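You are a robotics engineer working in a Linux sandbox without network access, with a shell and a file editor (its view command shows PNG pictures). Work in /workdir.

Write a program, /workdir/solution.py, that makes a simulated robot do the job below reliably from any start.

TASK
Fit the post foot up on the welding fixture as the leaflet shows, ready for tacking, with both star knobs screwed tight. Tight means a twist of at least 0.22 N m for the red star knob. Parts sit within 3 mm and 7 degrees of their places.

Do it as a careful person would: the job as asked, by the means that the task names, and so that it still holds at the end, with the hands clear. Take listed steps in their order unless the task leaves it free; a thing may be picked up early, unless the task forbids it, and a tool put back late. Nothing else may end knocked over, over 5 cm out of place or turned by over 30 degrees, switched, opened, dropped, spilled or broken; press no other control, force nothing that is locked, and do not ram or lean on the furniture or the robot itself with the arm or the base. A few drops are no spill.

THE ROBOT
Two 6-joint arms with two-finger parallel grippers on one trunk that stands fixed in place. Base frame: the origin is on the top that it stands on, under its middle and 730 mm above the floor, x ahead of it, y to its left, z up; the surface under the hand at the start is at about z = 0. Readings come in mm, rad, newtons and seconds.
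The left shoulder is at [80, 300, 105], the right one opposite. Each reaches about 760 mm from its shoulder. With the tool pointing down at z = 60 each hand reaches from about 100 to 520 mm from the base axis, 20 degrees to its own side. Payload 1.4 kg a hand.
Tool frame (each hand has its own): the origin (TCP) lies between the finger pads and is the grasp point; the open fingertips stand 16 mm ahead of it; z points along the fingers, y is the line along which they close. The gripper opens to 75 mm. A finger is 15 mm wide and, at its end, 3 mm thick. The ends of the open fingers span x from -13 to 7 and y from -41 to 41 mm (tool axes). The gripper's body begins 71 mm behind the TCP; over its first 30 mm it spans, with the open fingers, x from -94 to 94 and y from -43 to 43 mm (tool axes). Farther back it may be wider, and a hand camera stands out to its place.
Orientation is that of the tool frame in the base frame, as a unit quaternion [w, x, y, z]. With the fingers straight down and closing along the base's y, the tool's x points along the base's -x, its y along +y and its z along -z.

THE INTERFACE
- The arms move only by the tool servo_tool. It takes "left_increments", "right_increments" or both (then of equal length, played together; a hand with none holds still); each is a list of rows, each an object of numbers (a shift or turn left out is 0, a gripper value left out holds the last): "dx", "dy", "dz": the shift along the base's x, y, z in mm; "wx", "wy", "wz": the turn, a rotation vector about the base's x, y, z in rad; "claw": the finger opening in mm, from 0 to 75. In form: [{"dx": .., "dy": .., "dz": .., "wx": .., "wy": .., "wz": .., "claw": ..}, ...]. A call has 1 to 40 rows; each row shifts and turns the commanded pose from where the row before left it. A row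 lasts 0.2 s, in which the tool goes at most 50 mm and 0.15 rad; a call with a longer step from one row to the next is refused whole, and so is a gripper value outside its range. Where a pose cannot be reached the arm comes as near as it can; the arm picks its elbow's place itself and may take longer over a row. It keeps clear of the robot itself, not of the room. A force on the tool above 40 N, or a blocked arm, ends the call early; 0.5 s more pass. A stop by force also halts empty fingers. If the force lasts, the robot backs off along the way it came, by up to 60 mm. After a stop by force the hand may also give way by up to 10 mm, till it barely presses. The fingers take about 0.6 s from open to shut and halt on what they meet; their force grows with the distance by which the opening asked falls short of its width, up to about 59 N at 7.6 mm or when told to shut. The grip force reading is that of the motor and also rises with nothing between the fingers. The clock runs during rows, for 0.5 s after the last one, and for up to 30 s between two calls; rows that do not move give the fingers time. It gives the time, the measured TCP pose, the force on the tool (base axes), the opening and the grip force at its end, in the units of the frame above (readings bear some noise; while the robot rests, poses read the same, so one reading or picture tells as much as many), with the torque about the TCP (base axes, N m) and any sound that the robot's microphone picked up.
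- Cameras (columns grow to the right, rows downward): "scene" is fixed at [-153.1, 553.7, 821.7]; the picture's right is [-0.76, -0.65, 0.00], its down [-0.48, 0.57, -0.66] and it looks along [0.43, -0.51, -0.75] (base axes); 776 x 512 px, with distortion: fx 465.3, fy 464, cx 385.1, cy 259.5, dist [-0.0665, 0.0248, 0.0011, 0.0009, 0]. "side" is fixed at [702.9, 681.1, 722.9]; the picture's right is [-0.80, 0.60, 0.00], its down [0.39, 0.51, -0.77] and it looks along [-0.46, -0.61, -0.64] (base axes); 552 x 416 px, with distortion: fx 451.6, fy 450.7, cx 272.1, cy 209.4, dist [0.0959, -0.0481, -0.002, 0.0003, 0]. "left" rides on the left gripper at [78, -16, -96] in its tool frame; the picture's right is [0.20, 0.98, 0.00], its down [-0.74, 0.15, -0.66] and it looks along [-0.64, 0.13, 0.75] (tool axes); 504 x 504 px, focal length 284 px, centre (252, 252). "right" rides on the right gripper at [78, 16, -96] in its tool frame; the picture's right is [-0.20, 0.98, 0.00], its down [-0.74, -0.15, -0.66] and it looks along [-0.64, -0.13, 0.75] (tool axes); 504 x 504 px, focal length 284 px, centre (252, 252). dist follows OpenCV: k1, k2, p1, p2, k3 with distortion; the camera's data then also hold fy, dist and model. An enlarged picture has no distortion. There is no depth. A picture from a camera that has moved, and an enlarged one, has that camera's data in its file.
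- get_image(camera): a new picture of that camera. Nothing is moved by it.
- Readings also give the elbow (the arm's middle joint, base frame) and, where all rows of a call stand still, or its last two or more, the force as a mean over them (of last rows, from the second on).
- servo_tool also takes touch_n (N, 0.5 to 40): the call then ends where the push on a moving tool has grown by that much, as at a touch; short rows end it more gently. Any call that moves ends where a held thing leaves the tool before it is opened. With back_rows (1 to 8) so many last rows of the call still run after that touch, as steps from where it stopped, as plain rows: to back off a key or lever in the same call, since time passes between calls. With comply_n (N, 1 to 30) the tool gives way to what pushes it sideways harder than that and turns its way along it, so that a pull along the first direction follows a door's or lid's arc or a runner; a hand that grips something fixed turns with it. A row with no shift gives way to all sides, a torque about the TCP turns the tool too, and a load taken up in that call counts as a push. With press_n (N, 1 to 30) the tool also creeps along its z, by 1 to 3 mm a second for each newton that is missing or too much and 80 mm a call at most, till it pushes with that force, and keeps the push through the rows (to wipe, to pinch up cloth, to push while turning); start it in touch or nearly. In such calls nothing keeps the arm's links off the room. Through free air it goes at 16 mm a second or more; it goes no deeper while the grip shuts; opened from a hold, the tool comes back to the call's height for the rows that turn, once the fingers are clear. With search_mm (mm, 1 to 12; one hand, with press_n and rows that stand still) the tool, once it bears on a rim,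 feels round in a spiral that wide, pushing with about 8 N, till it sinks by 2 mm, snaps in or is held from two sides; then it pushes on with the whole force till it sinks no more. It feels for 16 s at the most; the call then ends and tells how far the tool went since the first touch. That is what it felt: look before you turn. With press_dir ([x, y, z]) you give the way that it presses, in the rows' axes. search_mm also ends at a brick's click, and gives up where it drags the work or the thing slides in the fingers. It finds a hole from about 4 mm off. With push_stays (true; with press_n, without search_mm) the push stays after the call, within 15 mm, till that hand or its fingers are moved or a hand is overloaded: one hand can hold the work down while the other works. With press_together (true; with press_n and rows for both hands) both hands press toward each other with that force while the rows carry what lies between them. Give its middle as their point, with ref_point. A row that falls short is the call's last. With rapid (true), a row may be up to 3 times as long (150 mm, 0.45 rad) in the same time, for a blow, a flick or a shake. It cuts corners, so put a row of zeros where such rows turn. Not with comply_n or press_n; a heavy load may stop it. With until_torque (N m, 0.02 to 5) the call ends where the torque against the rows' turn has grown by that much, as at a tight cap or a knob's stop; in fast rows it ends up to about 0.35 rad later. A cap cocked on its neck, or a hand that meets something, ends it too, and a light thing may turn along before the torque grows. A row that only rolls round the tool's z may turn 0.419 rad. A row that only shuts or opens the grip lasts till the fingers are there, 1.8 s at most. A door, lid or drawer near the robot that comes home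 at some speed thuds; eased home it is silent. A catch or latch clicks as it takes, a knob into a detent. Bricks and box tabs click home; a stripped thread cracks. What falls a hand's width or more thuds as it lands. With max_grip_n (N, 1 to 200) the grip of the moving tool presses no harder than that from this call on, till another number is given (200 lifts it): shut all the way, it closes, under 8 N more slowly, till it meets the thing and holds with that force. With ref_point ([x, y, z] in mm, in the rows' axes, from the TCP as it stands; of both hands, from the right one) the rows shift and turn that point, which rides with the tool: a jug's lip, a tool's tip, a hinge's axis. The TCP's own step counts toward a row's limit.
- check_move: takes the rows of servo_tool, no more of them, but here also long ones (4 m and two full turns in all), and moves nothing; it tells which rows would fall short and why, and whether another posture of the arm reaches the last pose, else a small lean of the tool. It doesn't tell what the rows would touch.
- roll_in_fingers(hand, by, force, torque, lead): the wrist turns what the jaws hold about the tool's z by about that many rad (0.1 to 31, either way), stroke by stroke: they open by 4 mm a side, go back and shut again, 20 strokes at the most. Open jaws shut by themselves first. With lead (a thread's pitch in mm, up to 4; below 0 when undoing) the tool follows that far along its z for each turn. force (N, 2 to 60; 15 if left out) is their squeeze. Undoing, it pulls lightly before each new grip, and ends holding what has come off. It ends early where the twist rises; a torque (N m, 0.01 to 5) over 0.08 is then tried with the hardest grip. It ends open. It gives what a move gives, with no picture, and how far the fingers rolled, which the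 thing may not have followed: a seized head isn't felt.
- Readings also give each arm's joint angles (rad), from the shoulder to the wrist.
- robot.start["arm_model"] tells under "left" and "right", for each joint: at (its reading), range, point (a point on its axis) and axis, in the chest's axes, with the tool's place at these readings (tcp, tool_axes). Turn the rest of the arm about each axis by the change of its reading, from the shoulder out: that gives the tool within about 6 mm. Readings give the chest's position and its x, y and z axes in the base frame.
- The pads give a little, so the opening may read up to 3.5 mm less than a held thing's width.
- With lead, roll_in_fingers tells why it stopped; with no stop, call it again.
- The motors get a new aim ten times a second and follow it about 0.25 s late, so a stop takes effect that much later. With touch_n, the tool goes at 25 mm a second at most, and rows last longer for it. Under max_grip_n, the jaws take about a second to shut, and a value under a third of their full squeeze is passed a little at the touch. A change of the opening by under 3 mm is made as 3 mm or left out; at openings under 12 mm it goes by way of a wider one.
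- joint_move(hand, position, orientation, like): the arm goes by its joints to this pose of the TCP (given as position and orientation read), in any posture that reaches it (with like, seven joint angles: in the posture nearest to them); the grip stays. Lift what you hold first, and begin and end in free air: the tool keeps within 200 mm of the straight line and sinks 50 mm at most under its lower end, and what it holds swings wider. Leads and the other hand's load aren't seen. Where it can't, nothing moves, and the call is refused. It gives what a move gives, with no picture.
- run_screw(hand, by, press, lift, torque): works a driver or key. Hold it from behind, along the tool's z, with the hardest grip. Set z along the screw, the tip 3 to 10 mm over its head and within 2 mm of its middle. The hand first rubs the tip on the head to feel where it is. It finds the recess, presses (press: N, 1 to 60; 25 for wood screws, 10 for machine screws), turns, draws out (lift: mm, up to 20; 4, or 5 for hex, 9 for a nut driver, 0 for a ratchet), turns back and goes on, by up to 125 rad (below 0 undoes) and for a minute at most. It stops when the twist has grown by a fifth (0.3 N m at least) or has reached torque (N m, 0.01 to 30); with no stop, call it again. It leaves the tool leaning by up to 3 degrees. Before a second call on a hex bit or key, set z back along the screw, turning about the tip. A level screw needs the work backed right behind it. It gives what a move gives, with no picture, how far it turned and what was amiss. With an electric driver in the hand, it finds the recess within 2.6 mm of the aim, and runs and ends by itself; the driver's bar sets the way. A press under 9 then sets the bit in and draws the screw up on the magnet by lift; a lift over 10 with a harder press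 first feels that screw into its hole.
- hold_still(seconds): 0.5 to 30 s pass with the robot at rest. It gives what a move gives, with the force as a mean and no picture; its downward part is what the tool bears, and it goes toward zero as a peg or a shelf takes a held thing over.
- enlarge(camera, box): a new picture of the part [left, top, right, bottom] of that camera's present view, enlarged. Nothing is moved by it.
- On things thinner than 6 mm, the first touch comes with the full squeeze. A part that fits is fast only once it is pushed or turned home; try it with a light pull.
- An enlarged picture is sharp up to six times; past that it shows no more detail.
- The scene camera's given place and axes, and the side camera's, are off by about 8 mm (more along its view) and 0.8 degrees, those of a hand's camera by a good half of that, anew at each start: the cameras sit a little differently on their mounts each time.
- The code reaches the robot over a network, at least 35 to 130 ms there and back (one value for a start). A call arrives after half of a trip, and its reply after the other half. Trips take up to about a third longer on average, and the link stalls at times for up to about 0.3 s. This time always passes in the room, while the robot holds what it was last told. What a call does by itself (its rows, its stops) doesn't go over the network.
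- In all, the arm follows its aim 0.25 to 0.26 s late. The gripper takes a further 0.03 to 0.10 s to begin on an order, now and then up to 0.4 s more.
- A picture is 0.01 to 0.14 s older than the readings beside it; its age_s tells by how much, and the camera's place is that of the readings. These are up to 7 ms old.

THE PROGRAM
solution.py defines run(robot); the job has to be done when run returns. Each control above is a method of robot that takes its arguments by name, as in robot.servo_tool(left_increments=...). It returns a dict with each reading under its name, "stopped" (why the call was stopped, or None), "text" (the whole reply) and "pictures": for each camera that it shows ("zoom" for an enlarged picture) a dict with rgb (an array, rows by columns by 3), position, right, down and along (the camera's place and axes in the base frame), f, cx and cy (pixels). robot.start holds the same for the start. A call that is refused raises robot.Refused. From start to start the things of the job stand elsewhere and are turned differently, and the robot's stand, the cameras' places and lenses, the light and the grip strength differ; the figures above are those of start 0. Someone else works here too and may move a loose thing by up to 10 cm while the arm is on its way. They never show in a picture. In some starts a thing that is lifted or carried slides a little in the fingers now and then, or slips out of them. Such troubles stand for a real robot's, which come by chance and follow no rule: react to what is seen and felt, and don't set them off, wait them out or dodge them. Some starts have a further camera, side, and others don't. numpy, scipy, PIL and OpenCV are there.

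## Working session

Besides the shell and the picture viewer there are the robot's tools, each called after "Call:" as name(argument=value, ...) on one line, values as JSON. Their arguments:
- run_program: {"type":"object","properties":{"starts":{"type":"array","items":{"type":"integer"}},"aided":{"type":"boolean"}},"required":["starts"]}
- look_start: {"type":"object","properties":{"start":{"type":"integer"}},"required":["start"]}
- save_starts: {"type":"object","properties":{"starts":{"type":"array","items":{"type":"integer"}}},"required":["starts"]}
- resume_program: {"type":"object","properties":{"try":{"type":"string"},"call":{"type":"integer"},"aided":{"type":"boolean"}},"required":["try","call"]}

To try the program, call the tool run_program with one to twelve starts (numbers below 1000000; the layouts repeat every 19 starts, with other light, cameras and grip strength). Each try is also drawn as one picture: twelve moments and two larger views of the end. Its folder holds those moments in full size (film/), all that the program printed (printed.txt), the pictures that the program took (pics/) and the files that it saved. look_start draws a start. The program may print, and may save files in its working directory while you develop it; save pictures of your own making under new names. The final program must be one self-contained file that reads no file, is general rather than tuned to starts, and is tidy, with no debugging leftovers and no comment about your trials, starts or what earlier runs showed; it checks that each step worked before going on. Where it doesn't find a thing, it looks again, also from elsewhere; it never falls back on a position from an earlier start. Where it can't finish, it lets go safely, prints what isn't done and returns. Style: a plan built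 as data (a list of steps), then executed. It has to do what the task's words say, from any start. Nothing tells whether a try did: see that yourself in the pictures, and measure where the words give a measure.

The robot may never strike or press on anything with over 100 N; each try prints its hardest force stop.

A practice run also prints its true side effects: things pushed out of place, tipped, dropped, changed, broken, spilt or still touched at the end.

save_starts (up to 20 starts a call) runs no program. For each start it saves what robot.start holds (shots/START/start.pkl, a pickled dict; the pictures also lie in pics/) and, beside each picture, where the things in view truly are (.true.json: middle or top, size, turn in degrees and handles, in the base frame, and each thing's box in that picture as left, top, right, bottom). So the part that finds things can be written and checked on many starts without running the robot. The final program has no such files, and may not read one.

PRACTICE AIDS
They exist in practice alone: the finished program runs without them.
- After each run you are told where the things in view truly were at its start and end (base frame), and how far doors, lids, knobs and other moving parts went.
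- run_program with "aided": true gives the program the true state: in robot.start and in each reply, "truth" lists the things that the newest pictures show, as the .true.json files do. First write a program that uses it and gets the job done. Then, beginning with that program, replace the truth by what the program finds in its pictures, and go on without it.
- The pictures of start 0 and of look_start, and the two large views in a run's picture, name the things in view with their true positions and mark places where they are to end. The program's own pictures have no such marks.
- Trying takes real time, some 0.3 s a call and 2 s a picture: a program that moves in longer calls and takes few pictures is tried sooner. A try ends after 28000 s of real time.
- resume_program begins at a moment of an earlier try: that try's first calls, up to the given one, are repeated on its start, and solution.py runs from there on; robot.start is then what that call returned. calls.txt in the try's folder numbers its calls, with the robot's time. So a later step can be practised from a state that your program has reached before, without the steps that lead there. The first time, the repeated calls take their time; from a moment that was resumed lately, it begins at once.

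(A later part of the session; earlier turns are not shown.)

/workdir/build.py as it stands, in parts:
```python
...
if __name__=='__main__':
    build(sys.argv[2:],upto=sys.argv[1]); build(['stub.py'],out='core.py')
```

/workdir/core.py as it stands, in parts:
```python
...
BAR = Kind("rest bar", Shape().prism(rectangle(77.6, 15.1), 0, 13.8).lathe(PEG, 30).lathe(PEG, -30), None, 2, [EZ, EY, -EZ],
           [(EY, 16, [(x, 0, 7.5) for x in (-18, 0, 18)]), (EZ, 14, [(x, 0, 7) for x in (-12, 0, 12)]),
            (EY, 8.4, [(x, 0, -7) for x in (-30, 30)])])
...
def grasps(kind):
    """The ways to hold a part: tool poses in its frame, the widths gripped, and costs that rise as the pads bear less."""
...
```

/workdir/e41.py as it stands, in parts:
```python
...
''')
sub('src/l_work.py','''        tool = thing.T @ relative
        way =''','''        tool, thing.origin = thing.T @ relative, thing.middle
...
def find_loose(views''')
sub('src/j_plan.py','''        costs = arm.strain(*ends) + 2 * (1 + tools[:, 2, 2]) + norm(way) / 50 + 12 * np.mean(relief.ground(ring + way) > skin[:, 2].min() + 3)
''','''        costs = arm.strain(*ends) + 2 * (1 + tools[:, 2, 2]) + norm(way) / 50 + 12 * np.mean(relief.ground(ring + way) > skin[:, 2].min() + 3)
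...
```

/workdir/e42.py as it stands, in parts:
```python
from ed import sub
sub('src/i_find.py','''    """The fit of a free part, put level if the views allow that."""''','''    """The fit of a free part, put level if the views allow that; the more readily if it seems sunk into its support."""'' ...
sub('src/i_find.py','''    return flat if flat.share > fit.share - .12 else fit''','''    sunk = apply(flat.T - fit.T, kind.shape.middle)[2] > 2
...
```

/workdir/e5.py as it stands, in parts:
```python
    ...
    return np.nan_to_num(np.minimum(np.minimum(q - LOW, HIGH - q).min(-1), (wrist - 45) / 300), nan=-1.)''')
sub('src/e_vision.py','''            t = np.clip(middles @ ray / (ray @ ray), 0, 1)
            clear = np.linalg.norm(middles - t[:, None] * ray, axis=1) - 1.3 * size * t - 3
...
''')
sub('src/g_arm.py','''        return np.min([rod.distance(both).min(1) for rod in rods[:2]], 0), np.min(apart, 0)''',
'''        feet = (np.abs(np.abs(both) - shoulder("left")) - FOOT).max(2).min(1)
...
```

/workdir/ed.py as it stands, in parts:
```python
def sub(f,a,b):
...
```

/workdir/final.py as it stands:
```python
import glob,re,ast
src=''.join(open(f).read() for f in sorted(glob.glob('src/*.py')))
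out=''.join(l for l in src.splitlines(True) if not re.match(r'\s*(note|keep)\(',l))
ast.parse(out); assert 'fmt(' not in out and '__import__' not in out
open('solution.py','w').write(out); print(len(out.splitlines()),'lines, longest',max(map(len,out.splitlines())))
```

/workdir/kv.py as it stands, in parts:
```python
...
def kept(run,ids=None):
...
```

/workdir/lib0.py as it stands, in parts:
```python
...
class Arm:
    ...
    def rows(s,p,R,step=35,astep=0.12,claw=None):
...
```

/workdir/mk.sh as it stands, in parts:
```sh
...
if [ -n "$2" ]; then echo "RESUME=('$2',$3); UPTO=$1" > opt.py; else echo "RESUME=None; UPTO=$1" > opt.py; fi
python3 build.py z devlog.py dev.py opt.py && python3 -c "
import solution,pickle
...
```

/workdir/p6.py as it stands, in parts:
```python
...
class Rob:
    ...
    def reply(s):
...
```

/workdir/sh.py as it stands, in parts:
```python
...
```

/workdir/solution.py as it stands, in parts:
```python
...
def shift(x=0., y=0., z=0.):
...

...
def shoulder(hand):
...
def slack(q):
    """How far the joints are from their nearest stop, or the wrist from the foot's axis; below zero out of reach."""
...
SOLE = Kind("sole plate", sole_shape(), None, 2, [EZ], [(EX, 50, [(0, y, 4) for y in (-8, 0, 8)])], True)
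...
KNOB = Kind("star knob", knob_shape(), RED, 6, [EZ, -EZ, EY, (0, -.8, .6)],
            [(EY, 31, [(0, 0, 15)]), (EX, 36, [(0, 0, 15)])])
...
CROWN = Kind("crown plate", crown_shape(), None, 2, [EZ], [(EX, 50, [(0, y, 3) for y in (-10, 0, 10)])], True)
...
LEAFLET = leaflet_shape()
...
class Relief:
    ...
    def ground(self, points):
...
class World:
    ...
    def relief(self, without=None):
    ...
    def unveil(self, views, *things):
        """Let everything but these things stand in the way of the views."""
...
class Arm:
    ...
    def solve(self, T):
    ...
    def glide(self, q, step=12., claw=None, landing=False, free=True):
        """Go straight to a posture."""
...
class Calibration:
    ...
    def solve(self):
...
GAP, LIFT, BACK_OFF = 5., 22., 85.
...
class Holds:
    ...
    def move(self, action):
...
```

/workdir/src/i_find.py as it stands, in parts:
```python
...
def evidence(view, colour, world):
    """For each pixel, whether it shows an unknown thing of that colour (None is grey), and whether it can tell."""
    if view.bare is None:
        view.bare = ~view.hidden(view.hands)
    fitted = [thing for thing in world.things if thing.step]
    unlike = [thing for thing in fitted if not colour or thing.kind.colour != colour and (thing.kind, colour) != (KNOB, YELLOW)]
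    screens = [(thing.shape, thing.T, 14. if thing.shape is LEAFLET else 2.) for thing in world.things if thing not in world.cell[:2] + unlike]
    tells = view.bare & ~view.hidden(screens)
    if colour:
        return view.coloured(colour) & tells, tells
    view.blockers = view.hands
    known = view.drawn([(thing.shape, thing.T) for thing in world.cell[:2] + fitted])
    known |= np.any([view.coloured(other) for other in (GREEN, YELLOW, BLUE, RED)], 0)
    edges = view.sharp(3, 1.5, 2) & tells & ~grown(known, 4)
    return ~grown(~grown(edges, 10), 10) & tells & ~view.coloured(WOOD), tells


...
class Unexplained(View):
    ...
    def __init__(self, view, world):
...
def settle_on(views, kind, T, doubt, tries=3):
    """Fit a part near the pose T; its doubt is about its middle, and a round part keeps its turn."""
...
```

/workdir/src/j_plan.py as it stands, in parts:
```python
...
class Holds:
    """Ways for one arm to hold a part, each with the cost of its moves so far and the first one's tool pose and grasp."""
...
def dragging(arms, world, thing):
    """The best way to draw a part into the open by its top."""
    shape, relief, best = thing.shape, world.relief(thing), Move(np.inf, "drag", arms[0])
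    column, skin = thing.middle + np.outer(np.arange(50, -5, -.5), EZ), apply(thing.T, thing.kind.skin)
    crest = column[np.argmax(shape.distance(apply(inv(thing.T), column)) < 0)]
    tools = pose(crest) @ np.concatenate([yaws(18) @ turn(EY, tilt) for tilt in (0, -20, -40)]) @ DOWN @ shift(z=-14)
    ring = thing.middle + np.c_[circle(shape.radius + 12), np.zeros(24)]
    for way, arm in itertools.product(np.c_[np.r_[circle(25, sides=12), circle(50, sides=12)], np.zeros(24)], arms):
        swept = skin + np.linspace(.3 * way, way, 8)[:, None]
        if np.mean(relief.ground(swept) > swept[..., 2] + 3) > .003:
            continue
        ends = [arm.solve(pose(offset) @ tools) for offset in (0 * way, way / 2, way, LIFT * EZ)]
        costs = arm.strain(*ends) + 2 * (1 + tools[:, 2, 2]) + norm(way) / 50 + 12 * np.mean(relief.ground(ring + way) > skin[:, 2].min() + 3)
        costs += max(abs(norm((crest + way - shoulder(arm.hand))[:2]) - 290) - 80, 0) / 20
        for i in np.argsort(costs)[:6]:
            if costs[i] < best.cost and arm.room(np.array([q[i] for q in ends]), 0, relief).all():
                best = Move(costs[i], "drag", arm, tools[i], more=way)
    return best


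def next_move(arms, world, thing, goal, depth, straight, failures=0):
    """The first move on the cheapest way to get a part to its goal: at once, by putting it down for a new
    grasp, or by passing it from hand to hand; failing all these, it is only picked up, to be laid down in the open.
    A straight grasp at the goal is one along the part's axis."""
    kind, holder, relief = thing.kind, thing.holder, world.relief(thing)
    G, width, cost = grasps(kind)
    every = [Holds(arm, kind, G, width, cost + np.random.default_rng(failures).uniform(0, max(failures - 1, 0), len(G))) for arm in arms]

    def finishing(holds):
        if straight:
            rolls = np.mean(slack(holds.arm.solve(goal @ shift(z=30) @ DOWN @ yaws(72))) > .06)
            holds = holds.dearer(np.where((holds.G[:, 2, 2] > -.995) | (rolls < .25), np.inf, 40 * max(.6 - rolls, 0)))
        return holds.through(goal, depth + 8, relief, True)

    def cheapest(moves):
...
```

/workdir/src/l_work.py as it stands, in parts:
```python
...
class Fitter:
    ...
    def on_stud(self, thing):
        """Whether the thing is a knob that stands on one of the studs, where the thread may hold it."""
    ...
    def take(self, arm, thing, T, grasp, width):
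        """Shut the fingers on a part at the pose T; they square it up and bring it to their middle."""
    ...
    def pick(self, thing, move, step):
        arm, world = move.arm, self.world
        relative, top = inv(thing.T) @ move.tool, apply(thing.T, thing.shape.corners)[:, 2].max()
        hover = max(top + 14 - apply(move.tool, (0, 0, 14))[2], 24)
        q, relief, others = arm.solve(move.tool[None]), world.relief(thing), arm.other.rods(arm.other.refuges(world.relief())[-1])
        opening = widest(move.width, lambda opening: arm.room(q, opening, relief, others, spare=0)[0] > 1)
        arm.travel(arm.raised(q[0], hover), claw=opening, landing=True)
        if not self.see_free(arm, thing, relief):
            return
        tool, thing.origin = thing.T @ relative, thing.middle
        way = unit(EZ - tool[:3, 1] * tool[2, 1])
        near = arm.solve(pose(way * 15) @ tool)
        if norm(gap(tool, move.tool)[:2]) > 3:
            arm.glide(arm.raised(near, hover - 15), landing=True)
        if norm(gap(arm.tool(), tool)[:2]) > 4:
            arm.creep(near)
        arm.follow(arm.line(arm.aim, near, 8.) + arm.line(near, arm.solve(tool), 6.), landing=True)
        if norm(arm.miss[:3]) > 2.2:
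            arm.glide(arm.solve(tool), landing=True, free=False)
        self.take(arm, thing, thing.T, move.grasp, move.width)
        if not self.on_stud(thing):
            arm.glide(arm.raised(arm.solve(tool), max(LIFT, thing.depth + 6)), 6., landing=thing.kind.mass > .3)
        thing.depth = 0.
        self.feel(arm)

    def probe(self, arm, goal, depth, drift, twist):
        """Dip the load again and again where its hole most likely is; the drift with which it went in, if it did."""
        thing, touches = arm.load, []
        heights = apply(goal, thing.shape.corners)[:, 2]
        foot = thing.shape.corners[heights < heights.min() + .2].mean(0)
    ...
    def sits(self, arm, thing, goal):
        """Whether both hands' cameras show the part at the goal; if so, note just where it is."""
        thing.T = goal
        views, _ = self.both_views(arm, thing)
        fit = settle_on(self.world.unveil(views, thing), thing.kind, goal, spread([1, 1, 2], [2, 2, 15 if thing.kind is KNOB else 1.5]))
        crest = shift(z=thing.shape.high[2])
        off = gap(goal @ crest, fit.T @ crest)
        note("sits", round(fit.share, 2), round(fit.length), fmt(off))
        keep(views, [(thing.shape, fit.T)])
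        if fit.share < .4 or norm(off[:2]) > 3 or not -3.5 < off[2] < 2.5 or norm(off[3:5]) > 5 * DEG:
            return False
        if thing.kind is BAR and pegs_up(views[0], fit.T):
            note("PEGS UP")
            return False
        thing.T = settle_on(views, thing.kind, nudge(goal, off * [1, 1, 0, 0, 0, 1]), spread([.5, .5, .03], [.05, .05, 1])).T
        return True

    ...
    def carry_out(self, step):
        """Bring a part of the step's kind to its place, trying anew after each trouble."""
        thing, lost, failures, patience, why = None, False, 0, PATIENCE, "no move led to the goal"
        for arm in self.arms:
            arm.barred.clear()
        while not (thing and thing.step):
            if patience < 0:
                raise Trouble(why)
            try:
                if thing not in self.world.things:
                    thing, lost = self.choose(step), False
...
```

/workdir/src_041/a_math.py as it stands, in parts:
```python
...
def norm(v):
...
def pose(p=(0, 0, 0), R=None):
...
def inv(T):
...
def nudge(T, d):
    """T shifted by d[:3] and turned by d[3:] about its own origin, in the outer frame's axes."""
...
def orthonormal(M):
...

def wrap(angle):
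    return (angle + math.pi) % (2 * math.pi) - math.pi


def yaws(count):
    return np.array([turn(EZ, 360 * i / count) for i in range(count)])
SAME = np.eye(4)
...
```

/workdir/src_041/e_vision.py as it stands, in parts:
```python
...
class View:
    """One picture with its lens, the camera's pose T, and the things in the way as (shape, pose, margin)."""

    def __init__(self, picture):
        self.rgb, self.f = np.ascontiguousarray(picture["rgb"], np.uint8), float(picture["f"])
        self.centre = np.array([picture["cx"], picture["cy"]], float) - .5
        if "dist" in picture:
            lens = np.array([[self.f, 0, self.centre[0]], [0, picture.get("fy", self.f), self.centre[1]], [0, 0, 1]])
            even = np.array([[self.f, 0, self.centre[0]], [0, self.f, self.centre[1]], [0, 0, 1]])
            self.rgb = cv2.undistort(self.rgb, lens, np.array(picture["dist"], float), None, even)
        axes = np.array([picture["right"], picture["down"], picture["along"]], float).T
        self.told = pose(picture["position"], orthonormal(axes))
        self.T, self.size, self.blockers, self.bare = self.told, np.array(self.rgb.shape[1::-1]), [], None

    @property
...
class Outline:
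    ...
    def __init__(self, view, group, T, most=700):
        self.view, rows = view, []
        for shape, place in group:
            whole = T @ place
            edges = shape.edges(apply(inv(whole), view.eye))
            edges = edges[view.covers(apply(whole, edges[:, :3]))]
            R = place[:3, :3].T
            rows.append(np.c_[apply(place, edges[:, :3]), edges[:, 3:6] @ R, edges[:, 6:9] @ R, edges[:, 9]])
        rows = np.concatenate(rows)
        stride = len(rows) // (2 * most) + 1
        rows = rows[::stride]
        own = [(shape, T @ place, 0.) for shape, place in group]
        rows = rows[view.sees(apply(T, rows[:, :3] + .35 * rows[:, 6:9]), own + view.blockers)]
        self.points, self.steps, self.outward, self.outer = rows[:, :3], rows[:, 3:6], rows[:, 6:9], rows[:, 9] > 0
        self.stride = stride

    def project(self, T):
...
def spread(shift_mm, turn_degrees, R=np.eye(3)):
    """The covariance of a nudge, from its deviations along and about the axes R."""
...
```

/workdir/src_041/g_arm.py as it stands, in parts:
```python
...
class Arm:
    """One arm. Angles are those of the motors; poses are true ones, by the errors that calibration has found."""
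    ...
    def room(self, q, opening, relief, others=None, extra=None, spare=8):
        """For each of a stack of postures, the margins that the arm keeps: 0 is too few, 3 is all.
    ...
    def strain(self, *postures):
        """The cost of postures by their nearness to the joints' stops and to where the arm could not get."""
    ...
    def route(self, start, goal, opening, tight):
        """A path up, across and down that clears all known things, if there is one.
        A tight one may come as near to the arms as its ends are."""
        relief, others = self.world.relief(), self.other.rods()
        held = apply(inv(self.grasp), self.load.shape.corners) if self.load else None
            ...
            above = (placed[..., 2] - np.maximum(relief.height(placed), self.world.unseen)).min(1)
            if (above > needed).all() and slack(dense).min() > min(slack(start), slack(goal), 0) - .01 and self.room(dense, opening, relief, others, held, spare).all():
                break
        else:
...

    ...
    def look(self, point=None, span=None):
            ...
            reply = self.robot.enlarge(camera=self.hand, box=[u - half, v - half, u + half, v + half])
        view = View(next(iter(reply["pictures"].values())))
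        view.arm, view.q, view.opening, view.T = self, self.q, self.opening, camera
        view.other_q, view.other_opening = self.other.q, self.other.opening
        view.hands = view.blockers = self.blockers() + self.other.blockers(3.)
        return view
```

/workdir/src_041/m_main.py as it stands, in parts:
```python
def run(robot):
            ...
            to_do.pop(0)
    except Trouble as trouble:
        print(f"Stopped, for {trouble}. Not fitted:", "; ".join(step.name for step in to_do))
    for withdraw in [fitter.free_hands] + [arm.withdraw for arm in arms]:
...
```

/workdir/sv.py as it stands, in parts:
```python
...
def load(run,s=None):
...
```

View /workdir/runs/041_start104/film.png

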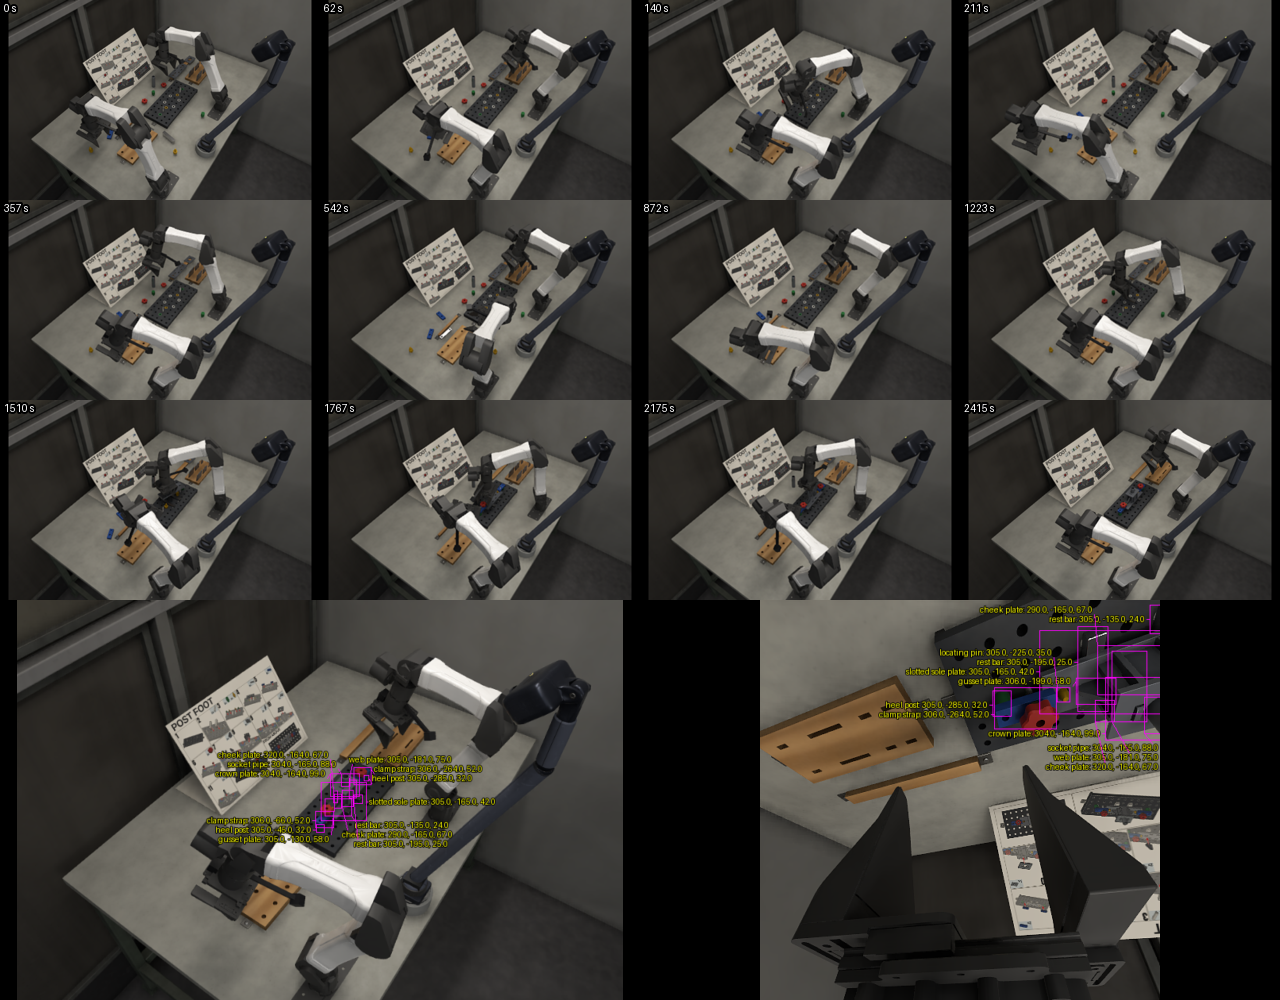

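```bash
cd /workdir && sed -n '1,/^@2 /p' runs/041_start104/notes.txt | sed 's/bear [0-9. ]*; //g; s/  */ /g' | cut -c1-420 | tail -32; echo; sed -n '2,/^@4 /p' runs/041_start108/notes.txt | sed 's/bear [0-9. ]*; //g; s/  */ /g' | cut -c1-260 | tail -26; cat fs.py
```

```text
patch 104 [443. -96. 9.] knob 0.75; found star knob [442. -97. 11.] 1.0; patch 103 [ 420. -273. 9.] knob 0.71; found star knob [ 417. -272. 11.] 1.0; patch 182 [493. 57. 9.] strap 0.88; found clamp strap [494. 59. 6.] 1.0; patch 167 [464. 186. 9.] strap 0.89; found clamp strap [466. 185. 6.] 1.0; patch 42 [ 102. -180. 9.] post 0.67; found heel post [ 107. -182. 20.] 1.0; patch 27 [ 432. -176. 9.] post 0.72; found hee
views 36; 
survey 0 78; 
@0 call 116 t 489 cpu 78; 
pick rest bar left 14.0; seen 0.78 1034 [-1.8 0.3 -0.3 2.4 -3.3 2.0]; #6; grip 6.8 [-0.4 -0.1 -0.8 0.2 0.1 -0.1]; 
TROUBLE the left hand missed the rest bar; still clamp strap 0.86; still clamp strap 0.87; patch 128 [391. 141. 9.] bar 0.48; patch 14 [342. 2. 9.] bar 0.02; closer all rest bar [398. 140. 12.] 0.61 0.69; found rest bar [395. 141. 14.] -0.97; #7; #8; #9; 
pick rest bar left 13.8; seen 0.72 927 [1.0 -0.5 -1.6 1.9 3.4 1.3]; #10; grip 6.8 [-0.0 0.8 0.2 -0.2 -0.1 0.0]; 
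TROUBLE the left hand missed the rest bar; still clamp strap 0.89; still clamp strap 0.9; patch 117 [393. 147. 9.] bar 0.61; closer all rest bar [396. 140. 13.] 0.56 0.7; found rest bar [397. 139. 10.] -0.98; #11; #12; #13; 
pick rest bar left 14.8; seen 0.77 994 [-0.0 0.1 -1.6 1.0 -2.9 0.5]; #14; grip 7.6 [1.0 -0.3 1.3 -0.1 0.2 -0.1]; 
TROUBLE the left hand missed the rest bar; still clamp strap 0.89; still clamp strap 0.9; patch 152 [392. 142. 9.] bar 0.55; closer all rest bar [396. 141. 14.] 0.5 0.63; found rest bar [397. 142. 13.] -1.0; #15; #16; #17; 
pick rest bar left 14.5; seen 0.61 783 [0.0 -3.0 1.0 -0.3 -4.8 1.2]; #18; grip 6.8 [-0.1 -0.9 -0.5 -0.1 0.0 0.2]; 
TROUBLE the left hand missed the rest bar; still clamp strap 0.86; still clamp strap 0.9; patch 124 [393. 144. 9.] bar 0.23; patch 7 [357. 0. 9.] bar 0.04; closer all rest bar [397. 139. 12.] 0.42 0.53; found rest bar [400. 140. 13.] -1.0; #19; #20; #21; 
pick rest bar left 14.8; seen 0.76 992 [-1.2 1.6 -0.2 2.4 -3.3 3.3]; #22; grip 6.8 [0.3 0.2 0.1 -0.0 0.1 0.0]; 
TROUBLE the left hand missed the rest bar; still clamp strap 0.88; still clamp strap 0.91; patch 140 [393. 144. 9.] bar 0.23; closer all rest bar [399. 142. 12.] 0.44 0.55; found rest bar [400. 140. 13.] -1.0; #23; #24; #25; 
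pick rest bar left 14.6; seen 0.65 817 [-1.5 1.3 -0.0 0.0 -0.0 4.1]; #26; grip 6.8 [-0.6 0.9 0.1 0.1 0.2 -0.1]; 
TROUBLE the left hand missed the rest bar; still clamp strap 0.87; still clamp strap 0.9; patch 123 [393. 143. 9.] bar 0.36; patch 29 [349. 1. 9.] bar 0.03; closer all rest bar [399. 141. 12.] 0.43 0.54; found rest bar [400. 140. 13.] -1.0; #27; #28; #29; 
pick rest bar left 16.3; seen 0.61 753 [-0.6 1.0 -0.0 0.0 -0.0 3.3]; #30; grip 0.2 [-0.3 -1.3 0.5 0.1 0.1 -0.1]; 
hand_over rest bar left 11.9; narrow/wide 0.63 0.67; load 0.63 165 [0.3 0.1 -1.0 0.4 -0.1 -0.6]; #31; other 0.75 [0.3 -0.6 -2.5 -2.0 0.8 1.1]; #32; other 0.74 [1.2 -0.7 -2.1 -2.3 0.7 1.3]; #33; at [-1.6 0.5 0.6 -0.2 -0.1 0.1]; grip -0.4 [1.5 -0.9 -0.3 0.2 -0.1 0.1]; 
seat rest bar right 0.5; narrow/wide 0.59 0.59; load 0.59 843 [-0.6 0.1 0.8 -0.5 1.0 0.9]; #34; #35; dip [0. 0.] [-2.2 -0.2 -0.2] -0.2; dip [0. 0.] [-0.8 -0.7 -1. ] -1.0; dip [0.25 0. ] [-1.2 -1.2 -0.3] -0.3; dip [0.25 0. ] [ 0.5 0.5 -7.6] -7.6; down 2.1 [-0.7 -0.4 -1.5]; sits 0.71 857 [0.5 -0.3 -0.3 -1.7 0.0 0.1]; #36; #37; 
@1 call 301 t 1245 cpu 217; 
pick rest bar right 1.4; seen 0.85 614 [-0.2 0.5 1.5 0.0 -1.6 0.1] OTHER 0.73; #38; grip -0.4 [0.8 -1.2 -0.2 0.0 -0.0 -0.1]; 
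seat rest bar right 0.2; narrow/wide 0.55 0.55; load 0.55 698 [-0.6 -0.1 0.4 -0.7 -1.0 0.7]; #39; #40; dip [0. 0.] [ 0.1 0.8 -9. ] -9.0; down 0.7 [ 0. -0.1 -1. ]; sits 0.72 866 [0.3 -0.2 -0.3 -1.2 -0.0 -0.1]; #41; #42; 
@2 call 320 t 1297 cpu 219; 

survey 0 44; 
@0 call 97 t 387 cpu 44; 
pick rest bar left 1.6; seen 0.81 847 [-0.1 0.2 2.0 -2.1 1.1 -0.6]; #3; grip -0.4 [0.5 -0.1 -0.4 -0.1 0.1 0.2]; 
seat rest bar left 0.2; STOP stopped in row 14 (left hand): the held thing left the tool; the commanded pose is now the measured one; SHORT []; 
TROUBLE the left arm was stopped in row 14 (left hand): the held thing left the tool; the commanded pose is now the measured one; still locating pin 0.67; still rest bar 0.76; patch 221 [388. 379. 9.] bar 0.56; closer all rest bar [381. 382. 8.] 0.65 0.75; fou
pick rest bar left 13.6; seen 0.76 864 [0.1 -0.1 2.1 -1.0 0.3 0.2]; #7; grip -0.3 [-1.0 -0.7 -0.7 0.2 -0.2 -0.1]; 
hand_over rest bar left 11.8; narrow/wide 0.63 0.64; load 0.63 585 [-0.4 0.2 2.1 0.7 -0.6 0.2]; #8; other 0.9 [2.6 0.3 1.6 -0.5 -1.1 -0.6]; #9; other 0.9 [2.4 -0.0 2.0 -0.4 -1.2 -0.6]; #10; at [-0.6 0.0 0.1 -0.1 -0.2 -0.2]; grip -0.4 [0.5 0.1 0.4 0.1 -0.2 -0.0
seat rest bar right 0.6; narrow/wide 0.63 0.68; load 0.63 720 [0.1 -0.1 0.2 -0.3 0.2 0.7]; #11; #12; dip [0. 0.] [-0.3 -0. -9.8] -9.8; down 0.0 [-0.9 -0.7 -1.2]; sits 0.75 708 [0.2 -0.3 -0.4 -1.6 0.1 0.2]; #13; #14; 
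@1 call 154 t 599 cpu 73; 
pick rest bar left 1.7; seen 0.85 632 [0.5 0.9 1.8 0.4 0.3 0.2]; #15; grip -0.4 [-1.2 -0.7 -1.7 0.2 -0.2 -0.2]; 
seat rest bar left 0.2; STOP stopped in row 6 (left hand): the held thing left the tool; the commanded pose is now the measured one; SHORT []; 
TROUBLE the left arm was stopped in row 6 (left hand): the held thing left the tool; the commanded pose is now the measured one; still locating pin 0.66; patch 284 [518. 359. 9.] bar 0.72; found rest bar [512. 355. 13.] 1.0; 
pick rest bar left 1.7; seen 0.85 626 [1.1 0.6 1.8 0.7 0.4 0.0]; #16; grip -0.4 [-0.2 -0.6 -0.7 0.0 -0.2 -0.0]; 
seat rest bar left 0.2; narrow/wide 0.56 0.57; load 0.56 738 [0.3 -0.2 -0.7 1.6 0.7 -0.4]; #17; #18; dip [0. 0.] [-2.1 1.8 0. ] 0.0; dip [0. 0.] [ 0.1 0. -7.2] -7.2; down 0.6 [-0.5 1.5 -1.5]; sits 0.7 824 [0.1 -0.4 -0.3 3.2 -0.3 -0.2]; #19; #20; 
@2 call 191 t 701 cpu 77; 
pick heel post left 4.2; seen 0.75 555 [-0.9 0.6 -0.2 -0.0 -0.0 -0.2]; #21; grip -1.4 [2.6 -0.6 0.1 0.1 0.4 -0.3]; 
seat heel post left 0.6; STOP stopped in row 5 (left hand): the held thing left the tool; the commanded pose is now the measured one; SHORT []; 
TROUBLE the left arm was stopped in row 5 (left hand): the held thing left the tool; the commanded pose is now the measured one; still star knob 0.72; patch 77 [327. 245. 10.] post 0.55; found heel post [326. 245. 10.] -0.0; 
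drag heel post left 1.7; dragged [-4.1 0.6 5.8] [-6.9 -0.9 0.2]; still star knob 0.74; patch 74 [369. 230. 9.] post 0.68; found heel post [367. 231. 10.] 0.0; 
pick heel post left 17.6; seen 0.56 420 [0.8 0.4 0.0 -0.0 -0.0 -0.7]; #22; grip -1.2 [-0.5 0.6 -0.0 -0.1 -0.1 0.0]; 
hand_over heel post left 14.8; narrow/wide 0.49 0.49; load 0.49 243 [1.3 -0.2 -1.9 -0.0 0.1 -0.2]; #23; other 0.78 [1.3 -2.1 1.1 0.6 -0.1 0.1]; #24; other 0.74 [1.7 -2.5 0.9 0.7 -0.1 -0.1]; #25; at [0.3 -0.2 0.2 -0.0 0.1 -0.2]; grip -1.4 [0.3 0.3 0.1 -0.2 0.1 
seat heel post right 0.6; narrow/wide 0.58 0.58; load 0.58 483 [-0.4 0.3 5.5 -0.2 1.4 0.1]; #26; #27; dip [0. 0.] [ -0. -0.9 -10.1] -10.1; down -0.3 [-1.6 -2.1 -1.5]; sits 0.68 619 [-0.2 0.0 0.2 -0.2 0.2 0.0]; #28; #29; 
@3 call 256 t 924 cpu 103; 
pick heel post right 1.7; seen 0.85 653 [-1.5 0.8 1.4 0.4 0.6 -0.0]; #30; grip -1.2 [-0.3 -0.2 -0.7 -0.1 -0.0 0.1]; 
seat heel post right 0.5; narrow/wide 0.55 0.54; load 0.55 272 [-0.9 0.2 -0.3 -0.3 -0.3 0.1]; #31; #32; dip [0. 0.] [-0.1 -0.1 -9.6] -9.6; down 0.4 [-0.8 -1.2 -0.9]; sits 0.69 420 [0.1 0.2 0.1 -0.0 -0.3 -0.0]; #33; #34; 
@4 call 273 t 967 cpu 105; 
from sh import *
run=sys.argv[1] if sys.argv[1]!='-' else last(); ids=eval(sys.argv[2]); sz=int(sys.argv[3]) if len(sys.argv)>3 else 336
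sheet([cv2.resize(cv2.imread(f'{run}/fit{i:03d}.jpg')[:,:,::-1],(sz,sz),interpolation=cv2.INTER_AREA) for i in ids],min(len(ids),1344//sz),labels=list(ids))
```

```bash
cd /workdir && python3 fs.py runs/041_start104 "[6,7,8,10,22,30]" 440 && python3 - <<'EOF'
from r2 import *
import core
K=pickle.load(open('runs/041_start104/kept.pkl','rb')); L=pickle.load(open('runs/041_start104/log.pkl','rb'))
G,w,c=grasps(BAR)
for W in np.unique(w): print(W,(w==W).sum())
EOF
```

```text
8.4 27
14.0 445
16.0 540
```

View /workdir/v/a.png

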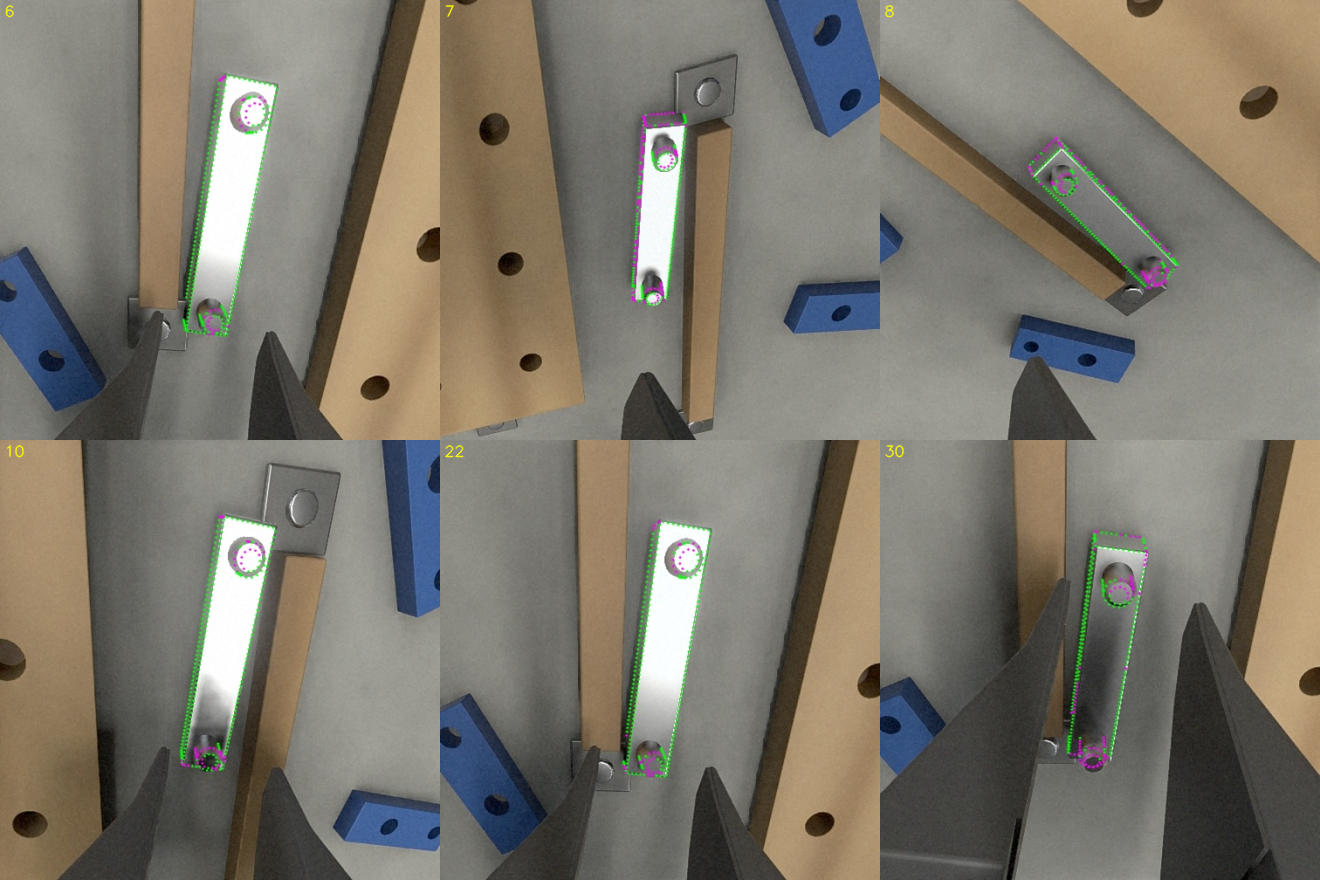

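```bash
cd /workdir && grep -a "^seat star knob" runs/041_start102/notes.txt | sed 's/bear [0-9. ]*; //g; s/  */ /g' | cut -c1-1300; echo; grep -a -B2 -A2 "cannot reach" runs/041_start100/notes.txt | sed 's/bear [0-9. ]*; //g; s/  */ /g' | cut -c1-330; python3 - <<'EOF'
import glob,re
for r in sorted(glob.glob('runs/041_*')):
    t=open(r+'/notes.txt').read()
    out=[]
    for l in t.split('\n'):
        if l.startswith('seat star knob'):
            s=re.findall(r'(\d+):(-?[\d.]+)/\d+',l); m=re.findall(r'sits ([\d.]+) \d+ \[([^\]]*)\]',l)
            out.append(' '.join(f'{a}:{b}' for a,b in s[-5:])+' z'+(m[-1][1].split()[2] if m else '?'))
    print(r[-3:],' | '.join(out))
EOF
```

```text
seat star knob left 0.2; narrow/wide 0.71 0.71; load 0.71 1168 [1.7 -0.4 -1.1 -0.1 -0.1 -0.1]; #52; #53; dip [0. 0.] [ 0.3 -0.2 -0.3] -0.3; pull 2.0; sweep -80 155; 215:0.02/29 [ 1. -0. 2.]; 398:0.05/29 [-1. -1. 1.]; 581:0.04/29 [-1. -1. 1.]; 764:0.1/29 [-0. -1. 1.]; 946:0.02/29 [-1. -1. 1.]; 1129:0.03/29 [-1. -1. 1.]; 1312:0.03/29 [-1. -1. 1.]; 1495:0.03/29 [-1. -1. 1.]; 1678:0.06/29 [-1. -1. 1.]; 1861:0.07/29 [-1. -1. 1.]; 2043:0.07/29 [-1. -1. 1.]; STOP stopped in row 27 (left hand): the torque grew by the amount asked; the commanded pose is now the measured one; SHORT []; 2210:-0.24/29; 2215:0.39/29; 2220:0.44/29; 2225:0.49/29; sits 0.73 1538 [-0.1 0.2 0.6 0.5 -0.1 1.2]; #54; #55; 
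seat star knob right 0.3; narrow/wide 0.69 0.69; load 0.69 852 [1.3 -0.0 -1.8 -0.1 -0.4 0.1]; #57; #58; dip [0. 0.] [-0. 0.6 -0.1] -0.1; pull 1.3; sweep -75 165; 225:0.03/33 [0. 1. 1.]; 408:0.04/33 [ 1. -1. 0.]; 591:0.05/33 [ 1. -0. 0.]; 774:0.09/33 [ 1. -1. 0.]; 957:0.03/33 [ 1. -0. 0.]; 1140:0.05/32 [ 1. -1. 0.]; 1323:0.04/32 [ 1. -0. -0.]; 1506:0.09/29 [ 2. -2. -0.]; 1689:0.04/29 [ 1. -0. 1.]; 1872:0.1/29 [ 1. -0. 0.]; 2054:0.13/29 [ 1. -0. 0.]; STOP stopped in row 13 (right hand): the torque grew by the amount asked; the commanded pose is now the measured one; SHORT []; 2116:-0.14/29; 2121:0.49/29; 2126:1.11/29; sits 0.71 1318 [-0.8 -0.1 1.0 0.1 -0.3 3.8]; #59; #60; 

@9 call 312 t 1038 cpu 112; 
pick star knob left 8.8; seen 0.96 1299 [4.8 -2.2 4.5 0.2 -0.4 -0.1]; #55; 
TROUBLE the left arm cannot reach a pose; 
pick star knob left 8.9; seen 0.68 921 [-4.5 -1.2 -2.6 -0.8 -0.3 -0.3]; #56; grip -1.8 [-0.0 0.3 -0.3 0.0 -0.2 -0.1]; 
park star knob left 6.8; narrow/wide 0.58 0.58; load 0.58 710 [1.6 -0.2 -2.2 0.0 0.6 -0.6]; #57; #58; down 3.0 [ 0. 0.5 -1. ]; 
100 2019:0.03 2193:-0.15 2198:0.38 2203:0.44 2208:0.47 z0.8 | 1867:0.04 2048:0.11 2159:-0.09 2164:0.42 2169:0.55 z0.6
101 2209:0.46 2214:0.4 2219:0.41 2224:0.52 2229:0.57 z0.7 | 1896:0.07 2138:0.16 2217:-0.15 2222:0.42 2227:0.53 z0.5
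102 2043:0.07 2210:-0.24 2215:0.39 2220:0.44 2225:0.49 z0.6 | 1872:0.1 2054:0.13 2116:-0.14 2121:0.49 2126:1.11 z1.0
103 2188:0.33 2193:0.32 2198:0.37 2203:0.47 2208:0.51 z0.7 | 1661:0.09 1842:0.08 2025:0.1 2169:-0.06 2174:0.54 z0.8
104 2035:0.03 2218:0.52 2223:0.38 2228:0.48 2233:0.45 z0.7 | 1692:0.04 1936:0.07 2151:-0.06 2156:0.49 2161:0.52 z0.5
105 1836:0.03 2017:0.03 2198:0.42 2203:0.5 2208:0.53 z0.3 | 1866:0.06 2048:0.09 2164:-0.15 2169:0.4 2174:0.53 z0.9
106 1843:0.04 2025:0.08 2207:0.43 2212:0.51 2217:0.51 z0.9 | 1871:0.08 2052:0.11 2158:-0.05 2163:0.5 2168:0.56 z0.3
107 1857:0.02 2039:0.04 2199:-0.06 2204:0.48 2209:0.57 z0.4 | 1844:0.09 2026:0.11 2162:-0.12 2167:0.49 2172:0.52 z0.7
108 1858:0.03 2040:0.06 2215:0.0 2220:0.51 2225:0.56 z0.5 | 1834:0.08 2015:0.12 2156:-0.17 2161:0.47 2166:0.63 z0.7
109 2196:0.03 2201:0.43 2206:0.38 2211:0.48 2216:0.55 z0.3 | 1691:0.05 1873:0.1 2054:0.13 2156:0.1 2161:0.62 z0.8
```

```bash
cd /workdir && cp -r src src_042 && cat > e43.py <<'EOF'
from ed import sub
sub('src/l_work.py','''        self.take(arm, thing, thing.T, move.grasp, move.width)
        if not self.on_stud(thing):''','''        try:
            self.take(arm, thing, thing.T, move.grasp, move.width)
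        except Trouble:
            if not move.width < 12 or arm.opening < move.width + 2 * GAP + 2:
                raise
            # The fingertips have shut on something wider below a narrow grip.
            tool, thing.T = shift(z=3) @ tool, shift(z=3) @ thing.T
            arm.glide(arm.solve(tool), landing=True)
            self.take(arm, thing, thing.T, move.grasp, move.width)
        if not self.on_stud(thing):''')
EOF
python3 e43.py; python3 final.py; python3 - <<'EOF'
import ast,collections,re
src=open('solution.py').read(); t=ast.parse(src)
loads=collections.Counter(); stores=collections.defaultdict(list)
for n in ast.walk(t):
    if isinstance(n,ast.Name): (loads.update([n.id]) if isinstance(n.ctx,ast.Load) else stores[n.id].append(n.lineno))
    if isinstance(n,ast.Attribute): (loads.update(['.'+n.attr]) if isinstance(n.ctx,ast.Load) else stores['.'+n.attr].append(n.lineno))
    if isinstance(n,(ast.FunctionDef,ast.ClassDef)): stores['def '+n.name].append(n.lineno)
for k,v in stores.items():
    if k.startswith('def '):
        n=k[4:]
        if not loads[n] and not loads['.'+n] and not n.startswith('__'): print('unused',k,v)
    elif not loads[k]: print('unused',k,v)
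for f in ast.walk(t):
    if isinstance(f,ast.FunctionDef):
        ld={n.id for n in ast.walk(f) if isinstance(n,ast.Name) and isinstance(n.ctx,ast.Load)}
        st={n.id for n in ast.walk(f) if isinstance(n,ast.Name) and isinstance(n.ctx,ast.Store)}|{a.arg for a in f.args.args}
        u=st-ld-{'_','self'}
        if u: print(f.name,u)
for i,l in enumerate(src.splitlines(),1):
    if len(l)>135: print(i,len(l),l.strip()[:60])
EOF
grep -n "\.told\|\.merit\|other_q\|view\.opening\|view\.q\|\.errors\|\.force\|\.stride\|\.miss\b" solution.py | cut -c1-140
```

```text
2534 lines, longest 168
unused def wrap [110]
unused def run [2516]
unused def park [2377]
unused def drag [2380]
unused def hand_over [2405]
unused _ [1262, 91, 422, 770, 778, 1134, 1291, 1337, 1482, 1702, 2046, 2050, 2050, 2235, 976, 1039, 1671, 1698, 1749, 2167, 2311, 1701, 1071, 1969, 1837, 1971, 2432, 594, 1222, 1975]
unused CORNER [828]
unused CELL [828]
unused SIZE [828]
unused MARGINS [828]
unused .outward [678]
unused .errors [948]
unused .force [954]
unused .other_q [1240]
unused .other_opening [1240]
pick {'step'}
park {'step'}
drag {'step'}
hand_over {'step'}
1164 168 if (above > needed).all() and slack(dense).min() > min(slack
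1538 143 screens = [(thing.shape, thing.T, 14. if thing.shape is LEAF
1996 142 costs = arm.strain(*ends) + 2 * (1 + tools[:, 2, 2]) + norm(
2010 137 every = [Holds(arm, kind, G, width, cost + np.random.default
2312 136 fit = settle_on(self.world.unveil(views, thing), thing.kind,
560:        self.told = pose(picture["position"], orthonormal(axes))
561:        self.T, self.size, self.blockers, self.bare = self.told, np.array(self.rgb.shape[1::-1]), [], None
679:        self.stride = stride
686:        return uv, np.c_[along[:, 1], -along[:, 0]] / length[:, None], np.minimum(length * self.stride, 15)
715:        self.T, self.share, self.length, self.information, self.merit = T, share, length, information, share
948:        self.errors, self.base = errors, nudge(foot, errors[:6]) @ inv(foot)
954:        self.force, self.twist = np.array(reply[self.hand + "_contact_force"]), reply[self.hand + "_moment"][2]
1126:            self.miss = gap(self.command, self.reading)
1127:            self.allow_for(self.miss * free * (1 if norm(self.miss[:3]) > 2.5 else .5))
1136:            if norm(self.miss[:3]) < within and norm(self.miss[3:]) < .01 * within:
1239:        view.arm, view.q, view.opening, view.T = self, self.q, self.opening, camera
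1240:        view.other_q, view.other_opening = self.other.q, self.other.opening
1324:        doubt = A @ self.doubt(view.arm, view.q) @ A.T
1331:        self.sightings.append((view.arm, view.q, inv(fit.T) @ view.T,
1453:            view.T = view.arm.tool(view.q) @ view.arm.mount
1637:    fit.merit = fit.share + .08 * math.log(fit.length / scale / 135 + .01) - .006 * fit.surprise - misfit(views, kind, fit.T, world)
1673:    for fit in sorted(fits, key=lambda fit: -fit.merit)[:2]:
1677:    return max(fits, key=lambda fit: fit.merit, default=Fit(SAME))
1708:        fit.merit = math.sqrt(fit.share * min(size, 1)) - misfit(views, kind, fit.T, world, bool(kind.colour))
1710:    return max(fits, key=lambda fit: fit.merit)
1772:        thing.T, thing.depth, thing.merit = fit.T, 12. * (thing.kind not in (SOLE, CROWN)), fit.share
1800:        return max(((method(world.unveil(views), kind, where, world), kind) for kind in kinds()), key=lambda pair: pair[0].merit)
1815:            if fit.merit > .5:
1828:            if fit.merit > (.5 if colour else .7):
1830:            elif fit.merit > (.3 if colour else .5):
1833:                doubtful.append((fit.merit, patch.mean(0)))
2205:        if norm(arm.miss[:3]) > 2.2:
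```

```bash
cd /workdir && cat > e44.py <<'EOF'
from ed import sub
sub('src/a_math.py','''def wrap(angle):
    return (angle + math.pi) % (2 * math.pi) - math.pi


''','')
sub('src/e_vision.py','''        if "dist" in picture:
            lens = np.array([[self.f, 0, self.centre[0]], [0, picture.get("fy", self.f), self.centre[1]], [0, 0, 1]])
            even = np.array([[self.f, 0, self.centre[0]], [0, self.f, self.centre[1]], [0, 0, 1]])
            self.rgb = cv2.undistort(self.rgb, lens, np.array(picture["dist"], float), None, even)
        axes = np.array([picture["right"], picture["down"], picture["along"]], float).T
        self.told = pose(picture["position"], orthonormal(axes))
        self.T, self.size, self.blockers, self.bare = self.told, np.array(self.rgb.shape[1::-1]), [], None
''','''        self.T, self.size, self.blockers, self.bare = T, np.array(self.rgb.shape[1::-1]), [], None
''')
sub('src/e_vision.py','''    def __init__(self, picture):''','''    def __init__(self, picture, T):''')
sub('src/e_vision.py','''        self.points, self.steps, self.outward, self.outer = rows[:, :3], rows[:, 3:6], rows[:, 6:9], rows[:, 9] > 0
        self.stride = stride
''','''        self.points, self.steps, self.outer, self.stride = rows[:, :3], rows[:, 3:6], rows[:, 9] > 0, stride
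''')
sub('src/g_arm.py','''        self.errors, self.base = errors, nudge(foot, errors[:6]) @ inv(foot)''','''        self.base = nudge(foot, errors[:6]) @ inv(foot)''')
sub('src/g_arm.py','''        self.force, self.twist = np.array(reply[self.hand + "_contact_force"]), reply[self.hand + "_moment"][2]''','''        self.twist = reply[self.hand + "_moment"][2]''')
sub('src/g_arm.py','''        view = View(next(iter(reply["pictures"].values())))
        view.arm, view.q, view.opening, view.T = self, self.q, self.opening, camera
        view.other_q, view.other_opening = self.other.q, self.other.opening
''','''        view = View(next(iter(reply["pictures"].values())), camera)
        view.arm, view.q = self, self.q
''')
sub('src/g_arm.py','''            if (above > needed).all() and slack(dense).min() > min(slack(start), slack(goal), 0) - .01 and self.room(dense, opening, relief, others, held, spare).all():''',
'''            reached = slack(dense).min() > min(slack(start), slack(goal), 0) - .01
            if reached and (above > needed).all() and self.room(dense, opening, relief, others, held, spare).all():''')
sub('src/i_find.py','''        thing.T, thing.depth, thing.merit = fit.T, 12. * (thing.kind not in (SOLE, CROWN)), fit.share''','''        thing.T, thing.depth = fit.T, 12. * (thing.kind not in (SOLE, CROWN))''')
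sub('src/i_find.py','''    screens = [(thing.shape, thing.T, 14. if thing.shape is LEAFLET else 2.) for thing in world.things if thing not in world.cell[:2] + unlike]''',
'''    screens = [(thing.shape, thing.T, 14. if thing.shape is LEAFLET else 2.) for thing in world.things
               if thing not in world.cell[:2] + unlike]''')
sub('src/j_plan.py','''        costs = arm.strain(*ends) + 2 * (1 + tools[:, 2, 2]) + norm(way) / 50 + 12 * np.mean(relief.ground(ring + way) > skin[:, 2].min() + 3)
        costs += max(abs(norm((crest + way - shoulder(arm.hand))[:2]) - 290) - 80, 0) / 20
''','''        crowded = np.mean(relief.ground(ring + way) > skin[:, 2].min() + 3)
        remote = max(abs(norm((crest + way - shoulder(arm.hand))[:2]) - 290) - 80, 0)
        costs = arm.strain(*ends) + 2 * (1 + tools[:, 2, 2]) + norm(way) / 50 + 12 * crowded + remote / 20
''')
sub('src/j_plan.py','''    every = [Holds(arm, kind, G, width, cost + np.random.default_rng(failures).uniform(0, max(failures - 1, 0), len(G))) for arm in arms]''',
'''    variety = np.random.default_rng(failures).uniform(0, max(failures - 1, 0), len(G))
    every = [Holds(arm, kind, G, width, cost + variety) for arm in arms]''')
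sub('src/l_work.py','''        fit = settle_on(self.world.unveil(views, thing), thing.kind, goal, spread([1, 1, 2], [2, 2, 15 if thing.kind is KNOB else 1.5]))''',
'''        doubt = spread([1, 1, 2], [2, 2, 15 if thing.kind is KNOB else 1.5])
        fit = settle_on(self.world.unveil(views, thing), thing.kind, goal, doubt)''')
sub('src/l_work.py','''                failures, patience, why =''','''                print(f"While fitting {step.name}: {trouble}.")
                failures, patience, why =''')
sub('src/m_main.py','''    except Trouble as trouble:
        print(f"Stopped''','''    except Exception as trouble:
        print(f"Stopped''')
EOF
python3 e44.py; cat > devpatch.py <<'EOF'

_se,_no,_lo,_vi=Arm.set_errors,Arm.note,Arm.look,View.__init__
def _se2(s,e): s.errors=e; _se(s,e)
def _no2(s,r): s.force=np.array(r[s.hand+'_contact_force']); _no(s,r)
def _lo2(s,*a):
    v=_lo(s,*a); v.opening,v.other_q,v.other_opening=s.opening,s.other.q,s.other.opening; return v
Arm.set_errors,Arm.note,Arm.look=_se2,_no2,_lo2
View.__init__=lambda s,p,T=SAME:_vi(s,p,T)
EOF
sed -i "s/build(\['stub.py'\]/build(['stub.py','devpatch.py']/" build.py; sed -i 's/z devlog.py/z devpatch.py devlog.py/' mk.sh; python3 build.py z; python3 p6.py "[9]" 2>&1 | tail -3; python3 final.py; python3 -c "import solution"; grep -n "^ *#" solution.py | grep -v "# ----"; awk 'length>132' solution.py | wc -l
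```

```text
[170. -25.  16.] [ 0. -0.  1.] 4.219450235366821
34 44 54 65 78 90 102 126 149 195 242 254 265 276 288 298 309 321 331 23.557483673095703
2528 lines, longest 135
330:# Colours, as the logarithms of red and of blue over green.
2204:            # The fingertips have shut on something wider below a narrow grip.
5
```

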